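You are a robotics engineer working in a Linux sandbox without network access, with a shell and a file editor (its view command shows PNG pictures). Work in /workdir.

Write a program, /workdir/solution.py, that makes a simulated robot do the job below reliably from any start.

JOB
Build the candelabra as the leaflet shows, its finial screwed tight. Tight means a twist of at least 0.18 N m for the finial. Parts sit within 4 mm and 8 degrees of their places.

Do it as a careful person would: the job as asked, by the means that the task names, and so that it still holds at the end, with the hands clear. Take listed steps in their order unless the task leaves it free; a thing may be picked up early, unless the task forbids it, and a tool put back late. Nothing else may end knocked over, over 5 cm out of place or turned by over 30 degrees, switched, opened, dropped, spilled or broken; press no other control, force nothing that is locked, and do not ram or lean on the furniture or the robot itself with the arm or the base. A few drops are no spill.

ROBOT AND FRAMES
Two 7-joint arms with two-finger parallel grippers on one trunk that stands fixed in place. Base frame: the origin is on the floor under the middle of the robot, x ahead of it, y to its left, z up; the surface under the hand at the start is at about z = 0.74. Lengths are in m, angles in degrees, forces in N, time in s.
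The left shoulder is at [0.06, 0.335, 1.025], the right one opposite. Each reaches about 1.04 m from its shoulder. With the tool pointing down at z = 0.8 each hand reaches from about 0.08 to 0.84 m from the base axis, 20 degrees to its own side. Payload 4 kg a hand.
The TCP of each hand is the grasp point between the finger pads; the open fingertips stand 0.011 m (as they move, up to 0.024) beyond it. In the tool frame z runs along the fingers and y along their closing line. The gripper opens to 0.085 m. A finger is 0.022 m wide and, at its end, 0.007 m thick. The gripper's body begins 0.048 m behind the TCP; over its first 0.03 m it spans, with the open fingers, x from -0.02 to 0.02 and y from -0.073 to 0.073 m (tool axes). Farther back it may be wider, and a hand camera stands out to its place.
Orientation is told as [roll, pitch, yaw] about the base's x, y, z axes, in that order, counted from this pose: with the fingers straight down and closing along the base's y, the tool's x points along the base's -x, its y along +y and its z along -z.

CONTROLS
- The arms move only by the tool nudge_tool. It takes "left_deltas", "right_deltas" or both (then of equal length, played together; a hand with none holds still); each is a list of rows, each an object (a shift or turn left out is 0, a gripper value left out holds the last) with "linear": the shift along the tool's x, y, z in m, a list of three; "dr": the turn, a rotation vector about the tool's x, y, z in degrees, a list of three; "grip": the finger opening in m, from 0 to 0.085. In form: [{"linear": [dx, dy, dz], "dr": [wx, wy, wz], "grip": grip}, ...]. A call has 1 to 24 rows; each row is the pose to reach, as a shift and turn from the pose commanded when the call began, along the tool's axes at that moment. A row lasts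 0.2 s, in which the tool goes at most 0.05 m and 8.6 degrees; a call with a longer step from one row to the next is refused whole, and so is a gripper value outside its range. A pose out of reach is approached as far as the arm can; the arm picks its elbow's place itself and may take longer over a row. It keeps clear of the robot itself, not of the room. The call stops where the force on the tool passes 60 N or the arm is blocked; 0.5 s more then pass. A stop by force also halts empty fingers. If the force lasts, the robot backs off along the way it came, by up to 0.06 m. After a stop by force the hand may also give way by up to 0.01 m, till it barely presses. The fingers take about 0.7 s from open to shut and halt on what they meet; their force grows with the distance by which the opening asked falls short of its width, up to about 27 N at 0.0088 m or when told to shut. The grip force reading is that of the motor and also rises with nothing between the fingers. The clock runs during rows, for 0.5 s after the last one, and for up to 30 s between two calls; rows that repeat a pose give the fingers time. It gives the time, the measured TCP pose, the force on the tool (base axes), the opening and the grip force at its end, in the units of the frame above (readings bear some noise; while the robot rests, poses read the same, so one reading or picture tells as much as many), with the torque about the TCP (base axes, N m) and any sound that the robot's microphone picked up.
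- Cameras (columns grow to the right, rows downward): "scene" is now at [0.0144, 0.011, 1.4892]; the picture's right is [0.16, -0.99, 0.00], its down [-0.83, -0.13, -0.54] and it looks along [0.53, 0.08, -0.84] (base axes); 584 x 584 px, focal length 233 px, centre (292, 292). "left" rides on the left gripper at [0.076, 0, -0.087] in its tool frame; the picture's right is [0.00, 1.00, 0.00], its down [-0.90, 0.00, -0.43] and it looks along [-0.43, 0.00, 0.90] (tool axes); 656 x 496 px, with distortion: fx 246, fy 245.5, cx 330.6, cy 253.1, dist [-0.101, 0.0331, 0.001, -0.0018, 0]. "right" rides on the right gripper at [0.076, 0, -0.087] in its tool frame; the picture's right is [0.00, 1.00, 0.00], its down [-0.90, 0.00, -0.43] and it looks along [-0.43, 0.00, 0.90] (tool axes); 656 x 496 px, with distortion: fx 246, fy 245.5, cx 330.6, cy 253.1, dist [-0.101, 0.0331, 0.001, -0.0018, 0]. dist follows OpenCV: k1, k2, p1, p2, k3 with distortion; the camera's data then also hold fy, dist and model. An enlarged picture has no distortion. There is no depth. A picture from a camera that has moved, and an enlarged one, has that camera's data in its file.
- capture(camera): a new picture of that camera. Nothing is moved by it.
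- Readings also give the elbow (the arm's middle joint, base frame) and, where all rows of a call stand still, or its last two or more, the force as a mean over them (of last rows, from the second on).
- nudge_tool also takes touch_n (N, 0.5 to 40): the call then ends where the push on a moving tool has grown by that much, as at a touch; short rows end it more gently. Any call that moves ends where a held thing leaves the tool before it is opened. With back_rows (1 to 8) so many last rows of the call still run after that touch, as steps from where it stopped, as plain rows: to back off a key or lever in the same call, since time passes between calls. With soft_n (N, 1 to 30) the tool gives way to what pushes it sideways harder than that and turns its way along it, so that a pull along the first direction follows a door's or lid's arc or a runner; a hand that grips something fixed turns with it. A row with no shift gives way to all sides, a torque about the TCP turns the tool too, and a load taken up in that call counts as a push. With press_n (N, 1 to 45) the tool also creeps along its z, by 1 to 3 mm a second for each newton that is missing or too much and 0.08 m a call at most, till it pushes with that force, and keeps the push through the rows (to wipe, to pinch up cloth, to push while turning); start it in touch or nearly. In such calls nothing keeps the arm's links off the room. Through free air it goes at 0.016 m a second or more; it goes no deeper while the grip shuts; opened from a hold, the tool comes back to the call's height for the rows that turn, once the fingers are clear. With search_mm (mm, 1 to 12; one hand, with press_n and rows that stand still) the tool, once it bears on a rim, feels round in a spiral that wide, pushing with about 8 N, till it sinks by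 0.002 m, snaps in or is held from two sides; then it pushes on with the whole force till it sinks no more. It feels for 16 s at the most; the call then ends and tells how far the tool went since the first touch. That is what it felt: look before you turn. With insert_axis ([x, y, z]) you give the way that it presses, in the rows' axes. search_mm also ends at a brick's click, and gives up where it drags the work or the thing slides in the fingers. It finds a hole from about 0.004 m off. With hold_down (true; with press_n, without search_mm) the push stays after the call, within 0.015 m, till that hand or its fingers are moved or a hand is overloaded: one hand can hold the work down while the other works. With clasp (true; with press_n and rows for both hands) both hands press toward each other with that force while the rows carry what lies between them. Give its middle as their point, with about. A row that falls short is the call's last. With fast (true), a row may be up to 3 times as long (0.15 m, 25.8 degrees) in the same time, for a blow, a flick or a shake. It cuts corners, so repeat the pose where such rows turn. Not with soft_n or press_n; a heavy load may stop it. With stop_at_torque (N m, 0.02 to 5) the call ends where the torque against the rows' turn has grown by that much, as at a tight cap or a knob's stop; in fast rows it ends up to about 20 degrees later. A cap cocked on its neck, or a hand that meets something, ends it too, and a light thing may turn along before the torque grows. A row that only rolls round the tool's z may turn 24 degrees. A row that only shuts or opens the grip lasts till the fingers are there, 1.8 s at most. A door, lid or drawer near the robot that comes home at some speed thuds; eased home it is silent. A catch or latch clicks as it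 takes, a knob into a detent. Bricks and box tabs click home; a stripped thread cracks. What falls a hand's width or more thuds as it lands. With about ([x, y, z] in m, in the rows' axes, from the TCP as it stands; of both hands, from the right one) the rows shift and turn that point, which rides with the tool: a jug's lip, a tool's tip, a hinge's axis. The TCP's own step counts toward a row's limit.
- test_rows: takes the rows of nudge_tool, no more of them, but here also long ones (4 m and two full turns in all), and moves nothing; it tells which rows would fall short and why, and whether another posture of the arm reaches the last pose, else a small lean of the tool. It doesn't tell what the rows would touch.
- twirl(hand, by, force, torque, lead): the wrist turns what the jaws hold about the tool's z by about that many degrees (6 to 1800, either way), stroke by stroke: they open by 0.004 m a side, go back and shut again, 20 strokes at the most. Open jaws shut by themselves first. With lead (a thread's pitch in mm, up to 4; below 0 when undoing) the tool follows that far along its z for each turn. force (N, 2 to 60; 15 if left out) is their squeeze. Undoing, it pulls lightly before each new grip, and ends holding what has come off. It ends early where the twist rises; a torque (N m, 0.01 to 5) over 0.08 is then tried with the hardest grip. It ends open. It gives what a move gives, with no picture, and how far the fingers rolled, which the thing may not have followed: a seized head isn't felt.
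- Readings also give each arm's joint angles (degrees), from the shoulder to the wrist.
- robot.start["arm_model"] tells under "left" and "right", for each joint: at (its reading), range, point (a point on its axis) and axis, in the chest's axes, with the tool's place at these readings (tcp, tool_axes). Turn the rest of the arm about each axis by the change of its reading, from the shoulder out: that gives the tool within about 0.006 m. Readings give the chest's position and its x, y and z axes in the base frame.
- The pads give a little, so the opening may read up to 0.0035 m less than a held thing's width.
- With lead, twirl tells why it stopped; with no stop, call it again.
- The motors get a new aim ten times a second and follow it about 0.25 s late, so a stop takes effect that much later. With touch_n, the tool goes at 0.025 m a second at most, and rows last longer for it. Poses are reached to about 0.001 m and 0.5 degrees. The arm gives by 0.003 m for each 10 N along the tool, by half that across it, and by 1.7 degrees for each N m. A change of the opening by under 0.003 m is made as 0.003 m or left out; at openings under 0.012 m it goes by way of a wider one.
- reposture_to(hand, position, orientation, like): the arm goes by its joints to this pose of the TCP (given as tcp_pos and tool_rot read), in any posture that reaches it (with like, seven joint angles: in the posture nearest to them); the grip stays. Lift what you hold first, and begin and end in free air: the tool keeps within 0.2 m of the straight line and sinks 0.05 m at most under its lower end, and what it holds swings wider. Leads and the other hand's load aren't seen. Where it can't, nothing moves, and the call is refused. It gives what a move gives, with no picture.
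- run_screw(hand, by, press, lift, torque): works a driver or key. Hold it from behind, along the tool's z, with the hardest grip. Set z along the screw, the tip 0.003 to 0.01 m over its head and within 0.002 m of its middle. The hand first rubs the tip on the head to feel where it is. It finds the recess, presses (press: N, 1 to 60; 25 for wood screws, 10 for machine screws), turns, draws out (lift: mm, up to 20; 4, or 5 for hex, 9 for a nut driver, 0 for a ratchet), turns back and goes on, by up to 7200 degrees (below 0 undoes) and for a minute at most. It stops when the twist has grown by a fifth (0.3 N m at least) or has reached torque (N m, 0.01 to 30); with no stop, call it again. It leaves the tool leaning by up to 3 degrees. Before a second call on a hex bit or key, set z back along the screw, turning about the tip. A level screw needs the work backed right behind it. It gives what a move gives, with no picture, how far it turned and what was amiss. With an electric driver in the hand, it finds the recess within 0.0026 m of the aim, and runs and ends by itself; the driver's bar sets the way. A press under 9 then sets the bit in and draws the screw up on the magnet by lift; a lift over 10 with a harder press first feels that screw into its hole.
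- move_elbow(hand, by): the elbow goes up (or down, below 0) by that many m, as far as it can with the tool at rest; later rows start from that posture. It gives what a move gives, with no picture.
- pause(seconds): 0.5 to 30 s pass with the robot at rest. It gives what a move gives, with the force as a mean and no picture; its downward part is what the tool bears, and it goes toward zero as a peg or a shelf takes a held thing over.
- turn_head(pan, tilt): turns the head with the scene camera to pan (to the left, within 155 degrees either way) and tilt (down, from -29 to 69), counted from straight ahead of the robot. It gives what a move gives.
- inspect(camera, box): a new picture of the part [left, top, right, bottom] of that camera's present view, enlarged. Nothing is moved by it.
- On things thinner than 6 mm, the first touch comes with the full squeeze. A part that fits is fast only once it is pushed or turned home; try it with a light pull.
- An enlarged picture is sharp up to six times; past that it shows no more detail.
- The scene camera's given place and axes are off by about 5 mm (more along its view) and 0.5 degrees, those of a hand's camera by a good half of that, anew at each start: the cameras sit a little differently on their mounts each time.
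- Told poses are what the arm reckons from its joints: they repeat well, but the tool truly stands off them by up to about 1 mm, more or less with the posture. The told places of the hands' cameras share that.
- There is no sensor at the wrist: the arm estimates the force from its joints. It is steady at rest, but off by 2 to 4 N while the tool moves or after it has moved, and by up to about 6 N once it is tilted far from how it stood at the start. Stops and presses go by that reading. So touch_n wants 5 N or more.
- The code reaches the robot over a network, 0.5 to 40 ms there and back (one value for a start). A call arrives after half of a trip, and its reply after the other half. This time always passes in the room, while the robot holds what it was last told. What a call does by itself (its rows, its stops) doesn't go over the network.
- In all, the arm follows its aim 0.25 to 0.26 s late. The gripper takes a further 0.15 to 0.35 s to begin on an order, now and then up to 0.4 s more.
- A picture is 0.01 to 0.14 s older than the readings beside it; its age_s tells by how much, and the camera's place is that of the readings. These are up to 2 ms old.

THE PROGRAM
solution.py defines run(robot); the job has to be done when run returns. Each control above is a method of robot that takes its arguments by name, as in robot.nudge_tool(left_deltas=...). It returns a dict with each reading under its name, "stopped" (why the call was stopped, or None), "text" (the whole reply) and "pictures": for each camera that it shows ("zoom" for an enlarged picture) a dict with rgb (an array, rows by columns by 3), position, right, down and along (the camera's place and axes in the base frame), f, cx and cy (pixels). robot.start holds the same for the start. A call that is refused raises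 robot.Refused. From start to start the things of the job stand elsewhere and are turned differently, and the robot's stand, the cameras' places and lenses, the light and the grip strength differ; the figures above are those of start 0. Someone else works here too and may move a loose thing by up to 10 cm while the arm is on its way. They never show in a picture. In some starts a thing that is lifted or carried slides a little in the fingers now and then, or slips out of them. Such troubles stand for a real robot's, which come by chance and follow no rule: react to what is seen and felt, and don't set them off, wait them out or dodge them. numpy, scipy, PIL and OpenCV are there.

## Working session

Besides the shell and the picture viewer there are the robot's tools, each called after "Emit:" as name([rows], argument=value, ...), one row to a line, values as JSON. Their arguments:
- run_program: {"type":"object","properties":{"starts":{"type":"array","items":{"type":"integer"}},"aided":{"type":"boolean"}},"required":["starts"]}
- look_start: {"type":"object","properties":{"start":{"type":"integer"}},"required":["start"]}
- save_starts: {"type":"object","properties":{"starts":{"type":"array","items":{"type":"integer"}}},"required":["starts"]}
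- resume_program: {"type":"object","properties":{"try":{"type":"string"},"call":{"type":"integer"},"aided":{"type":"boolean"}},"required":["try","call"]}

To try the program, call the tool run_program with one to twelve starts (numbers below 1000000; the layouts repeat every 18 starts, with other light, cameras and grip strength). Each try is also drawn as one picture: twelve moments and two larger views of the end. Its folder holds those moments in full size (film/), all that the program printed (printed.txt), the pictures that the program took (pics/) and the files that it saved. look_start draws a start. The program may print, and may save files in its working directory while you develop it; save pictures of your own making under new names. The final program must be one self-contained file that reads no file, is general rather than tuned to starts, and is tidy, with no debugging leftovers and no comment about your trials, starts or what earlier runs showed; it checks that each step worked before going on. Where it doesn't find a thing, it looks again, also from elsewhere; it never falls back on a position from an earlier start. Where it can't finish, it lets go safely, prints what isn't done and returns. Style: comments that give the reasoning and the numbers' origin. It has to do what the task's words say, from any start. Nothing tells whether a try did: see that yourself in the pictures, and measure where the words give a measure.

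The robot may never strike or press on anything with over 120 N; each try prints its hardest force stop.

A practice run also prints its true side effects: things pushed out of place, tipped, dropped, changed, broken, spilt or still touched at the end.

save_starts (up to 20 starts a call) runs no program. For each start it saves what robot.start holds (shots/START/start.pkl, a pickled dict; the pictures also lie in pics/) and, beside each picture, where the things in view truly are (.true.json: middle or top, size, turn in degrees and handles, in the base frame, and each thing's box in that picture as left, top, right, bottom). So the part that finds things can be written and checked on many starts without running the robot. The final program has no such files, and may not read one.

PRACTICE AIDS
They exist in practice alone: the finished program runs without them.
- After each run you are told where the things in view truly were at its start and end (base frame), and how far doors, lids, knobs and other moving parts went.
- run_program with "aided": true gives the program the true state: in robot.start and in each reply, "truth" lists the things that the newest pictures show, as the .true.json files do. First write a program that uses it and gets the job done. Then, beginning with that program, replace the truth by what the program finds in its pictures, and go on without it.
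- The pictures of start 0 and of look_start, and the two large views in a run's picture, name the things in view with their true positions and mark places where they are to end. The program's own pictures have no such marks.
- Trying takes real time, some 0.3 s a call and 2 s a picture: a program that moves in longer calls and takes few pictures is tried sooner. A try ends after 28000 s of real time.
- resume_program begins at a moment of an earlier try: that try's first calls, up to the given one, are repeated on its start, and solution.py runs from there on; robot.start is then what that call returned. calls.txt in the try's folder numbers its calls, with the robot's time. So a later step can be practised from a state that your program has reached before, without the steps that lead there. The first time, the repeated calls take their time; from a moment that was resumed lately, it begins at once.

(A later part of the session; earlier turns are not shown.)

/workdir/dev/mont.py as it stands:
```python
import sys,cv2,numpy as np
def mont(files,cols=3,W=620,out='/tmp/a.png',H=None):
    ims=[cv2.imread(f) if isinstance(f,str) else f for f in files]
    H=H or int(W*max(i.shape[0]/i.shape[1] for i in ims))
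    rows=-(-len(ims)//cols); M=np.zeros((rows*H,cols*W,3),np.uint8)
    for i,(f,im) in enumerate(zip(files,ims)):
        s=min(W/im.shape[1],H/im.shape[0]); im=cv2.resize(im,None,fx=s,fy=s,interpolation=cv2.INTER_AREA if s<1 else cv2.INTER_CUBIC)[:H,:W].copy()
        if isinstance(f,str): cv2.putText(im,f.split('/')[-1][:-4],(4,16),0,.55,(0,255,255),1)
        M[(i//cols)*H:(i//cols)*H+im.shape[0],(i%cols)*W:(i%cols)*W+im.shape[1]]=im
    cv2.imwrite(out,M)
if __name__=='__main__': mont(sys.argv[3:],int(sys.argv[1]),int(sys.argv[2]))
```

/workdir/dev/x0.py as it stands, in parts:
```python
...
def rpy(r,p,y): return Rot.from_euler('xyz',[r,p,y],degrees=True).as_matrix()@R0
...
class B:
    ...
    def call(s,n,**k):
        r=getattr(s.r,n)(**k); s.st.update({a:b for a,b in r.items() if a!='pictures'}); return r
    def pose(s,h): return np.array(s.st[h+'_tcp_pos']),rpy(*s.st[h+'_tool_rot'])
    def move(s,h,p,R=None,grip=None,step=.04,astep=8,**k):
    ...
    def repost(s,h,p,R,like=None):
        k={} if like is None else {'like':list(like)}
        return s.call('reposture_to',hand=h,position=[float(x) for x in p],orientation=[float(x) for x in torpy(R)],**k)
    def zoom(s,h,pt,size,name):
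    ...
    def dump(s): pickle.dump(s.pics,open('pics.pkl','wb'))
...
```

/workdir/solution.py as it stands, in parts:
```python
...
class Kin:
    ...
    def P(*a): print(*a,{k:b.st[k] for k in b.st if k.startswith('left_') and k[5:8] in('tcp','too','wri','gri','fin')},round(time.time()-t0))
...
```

Emit:
run_program(starts=[0])

```text
start 0: the program ran to its end; ended at 53 s after 40 calls; force stops 0; side effects: none; picture: runs/005_start0/film.png
truly, at the start (base frame, m): candelabra foot middle [0.481, 0.051, 0.814], turned -47.0 degrees; crystal ball middle [0.274, 0.256, 0.765], turned 175.0 degrees; arm hub middle [0.487, 0.223, 0.753], turned 113.0 degrees; candle arm middle [0.396, -0.322, 0.768], turned 93.0 degrees; drip dish middle [0.281, 0.381, 0.749], turned -126.0 degrees; taper candle middle [0.324, 0.462, 0.81], turned -89.0 degrees; candle arm middle [0.309, 0.011, 0.768], turned 88.0 degrees; drip dish middle [0.351, 0.277, 0.749], turned -100.0 degrees; taper candle middle [0.382, 0.463, 0.81], turned -89.0 degrees; candle arm middle [0.562, -0.238, 0.768], turned 2.0 degrees; drip dish middle [0.459, 0.578, 0.749], turned 148.0 degrees; taper candle middle [0.44, 0.464, 0.81], turned -89.0 degrees; candle arm middle [0.66, 0.158, 0.768], turned 118.0 degrees; drip dish middle [0.41, 0.374, 0.749], turned -12.0 degrees; taper candle middle [0.498, 0.465, 0.81], turned -89.0 degrees; finial middle [0.6, 0.308, 0.753], turned -134.0 degrees
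truly, at the end (base frame, m): candelabra foot middle [0.481, 0.051, 0.814], turned -47.0 degrees; crystal ball middle [0.274, 0.256, 0.765], turned 175.0 degrees; arm hub middle [0.487, 0.223, 0.753], turned 113.0 degrees; candle arm middle [0.396, -0.322, 0.768], turned 93.0 degrees; drip dish middle [0.281, 0.381, 0.749], turned -126.0 degrees; taper candle middle [0.324, 0.462, 0.81], turned -89.0 degrees; candle arm middle [0.309, 0.011, 0.768], turned 88.0 degrees; drip dish middle [0.351, 0.277, 0.749], turned -100.0 degrees; taper candle middle [0.382, 0.463, 0.81], turned -89.0 degrees; candle arm middle [0.562, -0.238, 0.768], turned 2.0 degrees; drip dish middle [0.459, 0.578, 0.749], turned 148.0 degrees; taper candle middle [0.44, 0.464, 0.81], turned -89.0 degrees; candle arm middle [0.66, 0.159, 0.768], turned 118.0 degrees; drip dish middle [0.41, 0.374, 0.749], turned -12.0 degrees; taper candle middle [0.498, 0.465, 0.81], turned -89.0 degrees; finial middle [0.6, 0.306, 0.753], turned -44.0 degrees
foot_a [177, 136, 365, 323] (502, 656, 3) 627.0 488.9 315.9
foot_b [208, 192, 287, 271] (502, 656, 3) 1516.5 850.9 388.6
foot_c [291, 196, 360, 265] (502, 656, 3) 1772.2 364.4 415.7
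arm gripped {'left_tcp_pos': [0.6731, 0.133, 0.7931], 'left_tool_rot': [0.0, -0.1, 117.8], 'left_wrist_force': [-0.5, -0.5, 1.3], 'left_gripper_width': 0.01, 'left_finger_force': 26.8} 19
arm_own [220, 211, 442, 433] (502, 656, 3) 524.6 325.6 92.3
arm held {'left_tcp_pos': [0.4998, 0.1394, 0.999], 'left_tool_rot': [-0.2, -0.2, 0.2], 'left_wrist_force': [0.4, -0.9, -1.2], 'left_gripper_width': 0.0096, 'left_finger_force': 27.1} 29
arm_s0 [268, 168, 392, 292] (502, 656, 3) 976.4 329.8 345.5
arm_s1 [293, 195, 368, 269] (502, 656, 3) 1649.9 328.2 394.1
arm_s2 [287, 187, 374, 274] (502, 656, 3) 1401.6 328.1 381.9
fin gripped {'left_tcp_pos': [0.5995, 0.3082, 0.7684], 'left_tool_rot': [0.0, 0.0, 46.2], 'left_wrist_force': [-1.7, 0.8, 2.0], 'left_gripper_width': 0.026, 'left_finger_force': 26.7} 57
fin_own [219, 211, 441, 432] (502, 656, 3) 527.2 327.9 92.8
fin held {'left_tcp_pos': [0.4996, 0.1405, 1.0004], 'left_tool_rot': [0.2, 0.0, -0.2], 'left_wrist_force': [-0.5, -0.1, -1.6], 'left_gripper_width': 0.026, 'left_finger_force': 27.0} 64
fin_s0 [287, 187, 373, 273] (502, 656, 3) 1417.3 331.0 386.3
```

```bash
cd /workdir; cat > dev/rect.py <<'EOF'
import pickle,cv2,numpy as np
def rect(z,o,ex,ez,xr,zr,s):
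    xs=np.arange(xr[0],xr[1],1/s)/1000; zs=np.arange(zr[1],zr[0],-1/s)/1000
    X,Z=np.meshgrid(xs,zs); P=np.array(o)+X[...,None]*np.array(ex)+Z[...,None]*np.array(ez)-z['position']
    d=P@z['along']; u=z['f']*(P@z['right'])/d+z['cx']; v=z['f']*(P@z['down'])/d+z['cy']
    im=cv2.remap(z['rgb'][:,:,::-1],u.astype('f4')-.5,v.astype('f4')-.5,cv2.INTER_CUBIC); g=im.copy()
    for x in range(int(np.ceil(xr[0]/5))*5,xr[1],5):
        c=int(round((x-xr[0])*s)); cv2.line(g,(c,0),(c,im.shape[0]),(255,255,0) if x%10 else (255,0,0),1)
    for y in range(int(np.ceil(zr[0]/5))*5,zr[1],5):
        c=int(round((zr[1]-y)*s)); cv2.line(g,(0,c),(im.shape[1],c),(255,255,0) if y%10 else (255,0,0),1)
    im=cv2.addWeighted(im,.65,g,.35,0)
    for x in range(int(np.ceil(xr[0]/10))*10,xr[1],10): cv2.putText(im,str(x),(int((x-xr[0])*s)+2,12),0,.45,(0,255,0),1)
    for y in range(int(np.ceil(zr[0]/10))*10,zr[1],10): cv2.putText(im,str(y),(0,int((zr[1]-y)*s)-2),0,.45,(0,255,0),1)
    return im
EOF
cd dev; python3 -c "
from rect import *
A=pickle.load(open('../runs/005_start0/pics.pkl','rb')); B=pickle.load(open('../runs/004_start0/pics.pkl','rb'))
ex=[1,0,0];ez=[0,0,1];H=[.4998,.1394,.999]
a=rect(A['arm_s0'],H,ex,ez,(-35,95),(-60,15),10)
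f=rect(A['fin_s0'],[.4996,.1405,1.0004],ex,ez,(-35,35),(-35,5),9)
ft=rect(A['foot_a'],[.481,.051,.74],ex,ez,(-75,75),(-5,155),5)
M=np.zeros((1560,1400,3),np.uint8); M[:a.shape[0],:a.shape[1]]=a; M[760:760+ft.shape[0],:ft.shape[1]]=ft; M[760:760+f.shape[0],760:760+f.shape[1]]=f
r=rect(A['foot_c'],[.481,.051,.74],ex,ez,(-15,15),(120,155),12); M[1130:1130+r.shape[0],760:760+r.shape[1]]=r
cv2.imwrite('/tmp/a.png',M)
"
```

```text
(no output)
```

View /tmp/a.png

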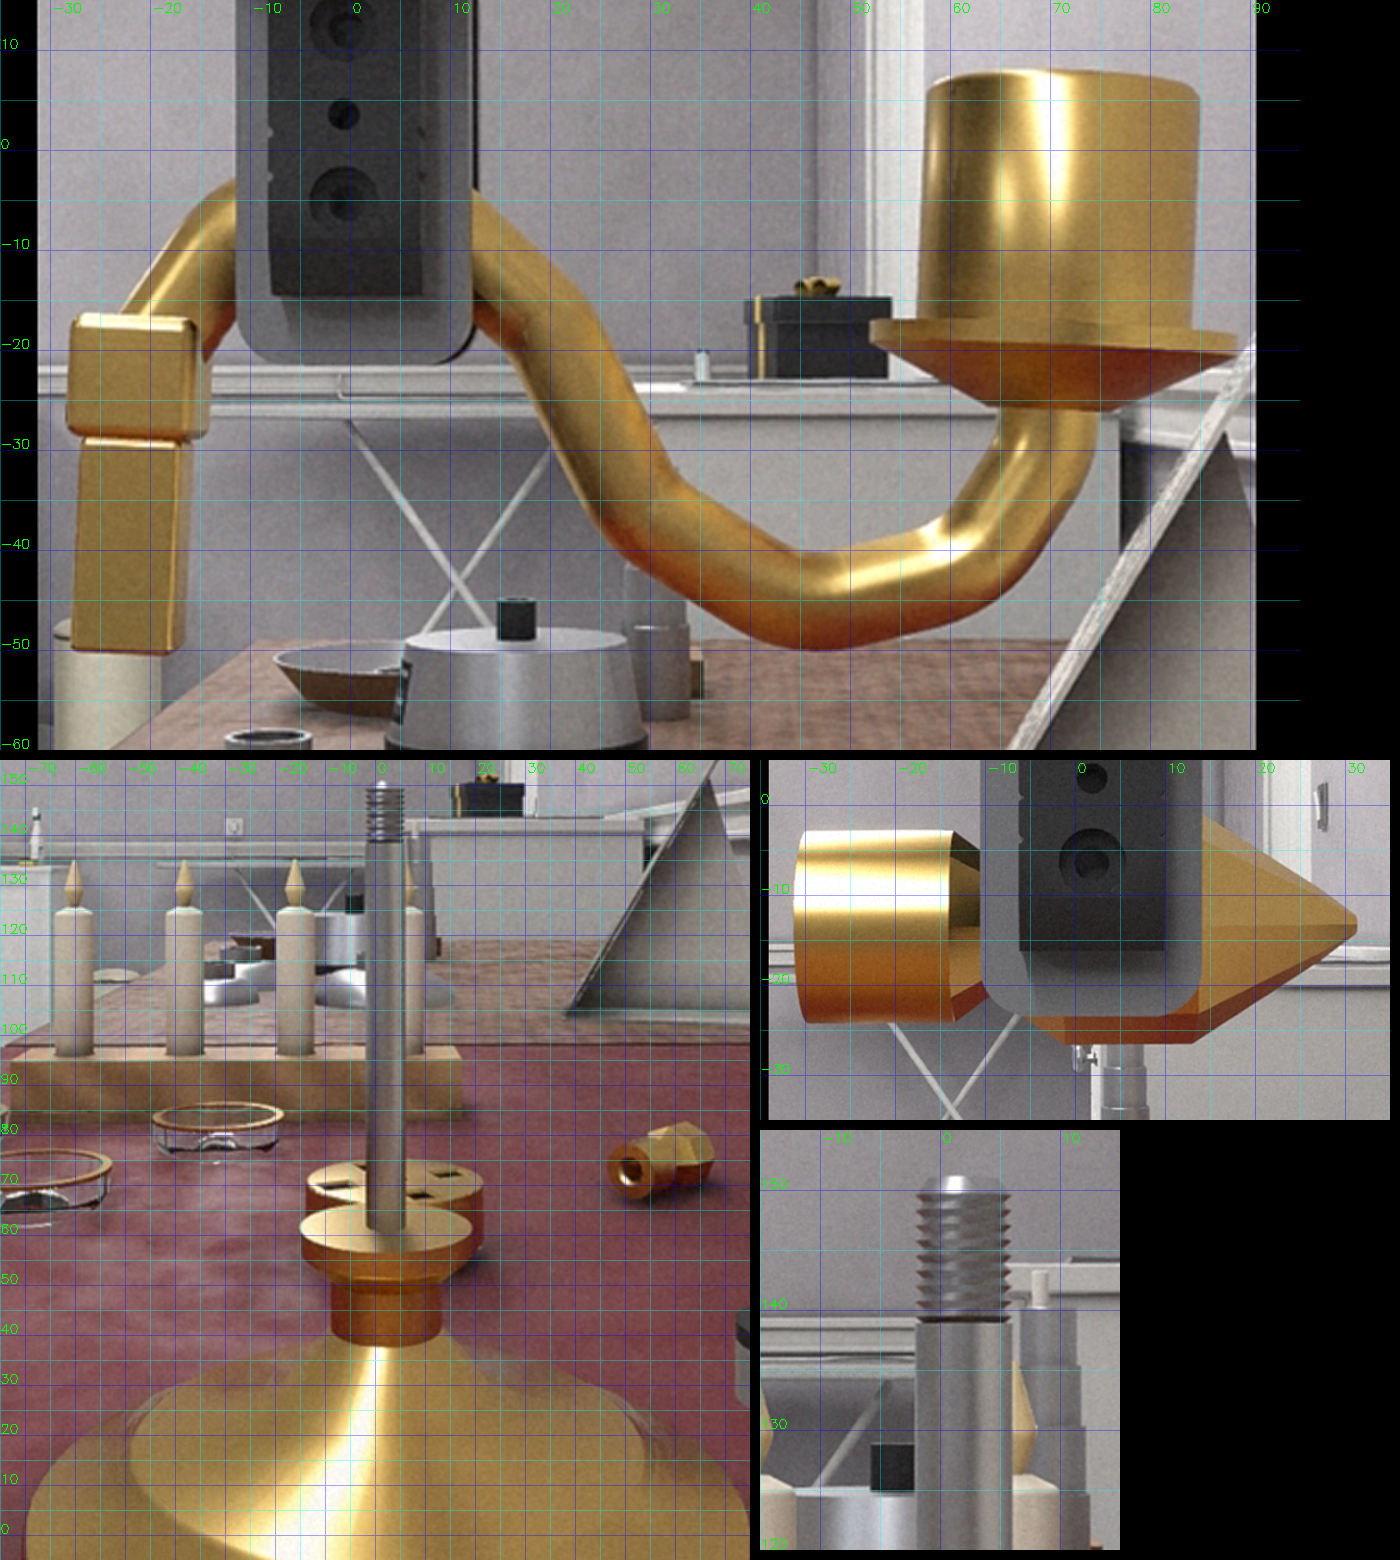

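```bash
cd /workdir/dev; python3 -c "
from rect import *
B=pickle.load(open('../runs/004_start0/pics.pkl','rb')); C=pickle.load(open('../runs/003_start0/pics.pkl','rb'))
ex=[1,0,0];ez=[0,0,1];ey=[0,1,0]
ims=[rect(B['hub_s0'],[.5012,.14,.9990-.023],ex,ez,(-35,35),(-8,32),9),
rect(B['dish_s0'],[.5015,.1396,.999-.0235],ex,ez,(-35,35),(-8,32),9),
rect(B['ball_s0'],[.5021,.1393,.9989-.030],ex,ez,(-35,35),(-8,58),9),
rect(B['candle_s2'],[.5012,.1398,.9994-.0923],ex,ez,(-15,15),(85,135),9),
rect(B['candle_s1'],[.5012,.1398,.9994-.0923],ex,ez,(-15,15),(-8,20),9)]
c,s=np.cos(np.radians(113)),np.sin(np.radians(113))
ims.append(rect(C['hub_top'],[.487,.223,.766],[c,s,0],[-s,c,0],(-35,35),(-35,35),9))
ims.append(rect(C['dish_top'],[.351,.277,.757],ex,ey,(-35,35),(-35,35),9))
c,s=np.cos(np.radians(46)),np.sin(np.radians(46))
ims.append(rect(C['fin_top'],[.6,.308,.753],[c,s,0],[-s,c,0],(-35,35),(-18,18),9))
M=np.zeros((1330,1900,3),np.uint8)
for im,(x,y) in zip(ims,[(0,0),(635,0),(1270,0),(0,365),(275,365),(635,365),(1270,600),(0,1000)]): M[y:y+im.shape[0],x:x+im.shape[1]]=im
cv2.imwrite('/tmp/a.png',M)
"
```

```text
(no output)
```

View /tmp/a.png

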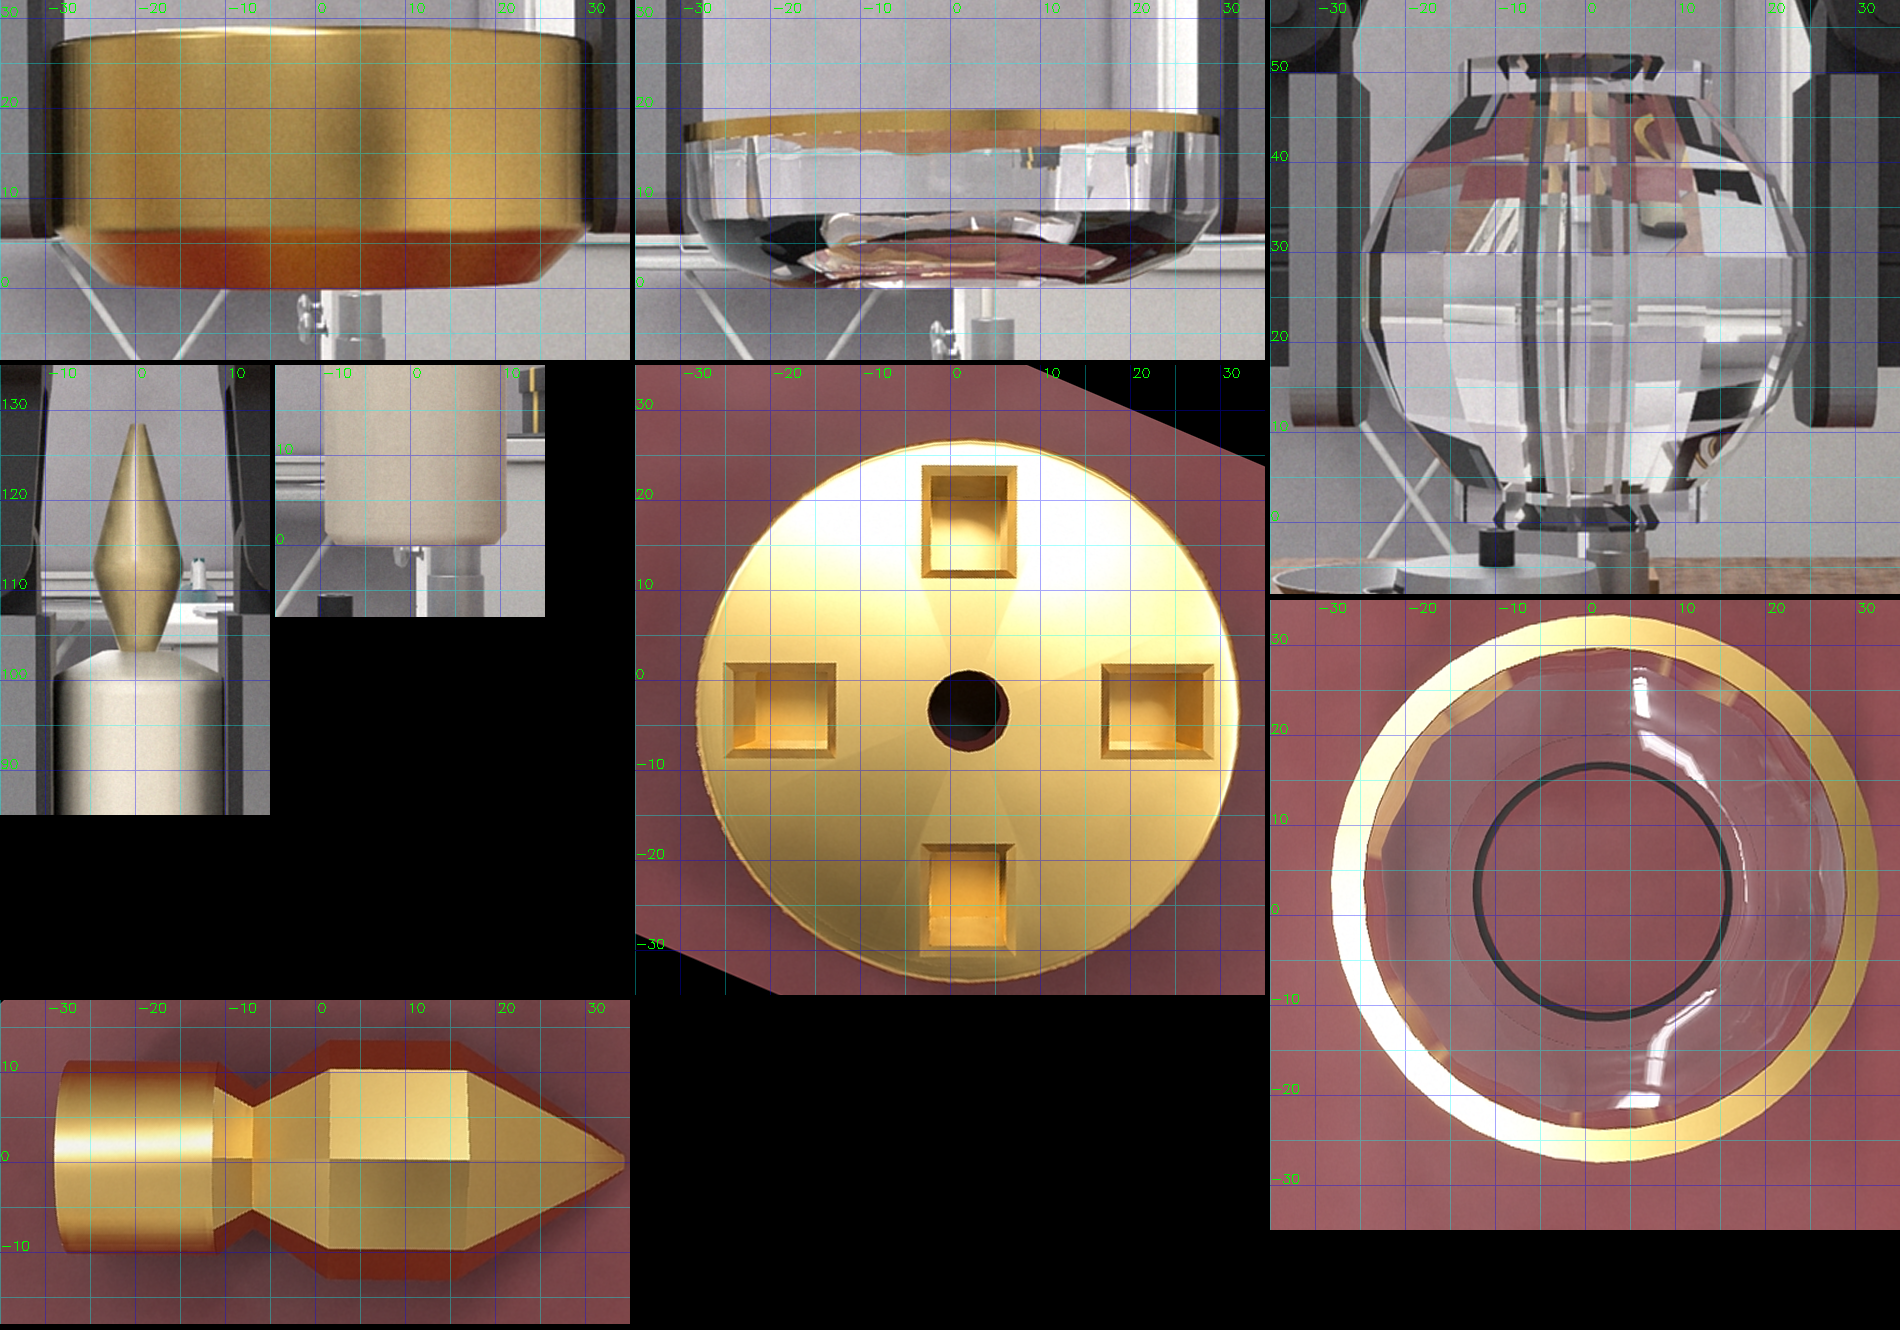

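```bash
cd /workdir
cat dev/x0.py > solution.py; cat >> solution.py <<'EOF'
def run(robot):
    b=B(robot); t0=time.time(); print(time.time())
    def snap(cam,box,name):
        z=b.call('inspect',camera=cam,box=[int(x) for x in box])['pictures']['zoom']; b.pics[name]=z; z['tool']=b.pose(cam) if cam!='scene' else None
    for h,sg in(('left',1),('right',-1)):
        p,R=b.pose(h); b.move(h,[p[0],p[1],1.12]); b.move(h,[.33,sg*.66,1.2],rpy(0,0,sg*40)); print(h,b.st[h+'_tcp_pos'],b.st[h+'_joint angles'],b.st[h+'_elbow'])
    r=b.call('turn_head',pan=4,tilt=56)
    b.pics['scene']=b.call('capture',camera='scene')['pictures']['scene']
    k=0
    for v in(200,290):
        for u in(130,240,350):
            snap('scene',[u-3,v-20,u+117,v+100],f's{k}'); k+=1
    print(time.time()-t0)
    for h,sg in(('left',1),('right',-1)):
        b.move(h,[.5,sg*.26,1.17],rpy(0,0,0))
        snap(h,[150,10,510,290],h+'_over')
    b.dump(); print(time.time())
EOF
```

```text
(no output)
```

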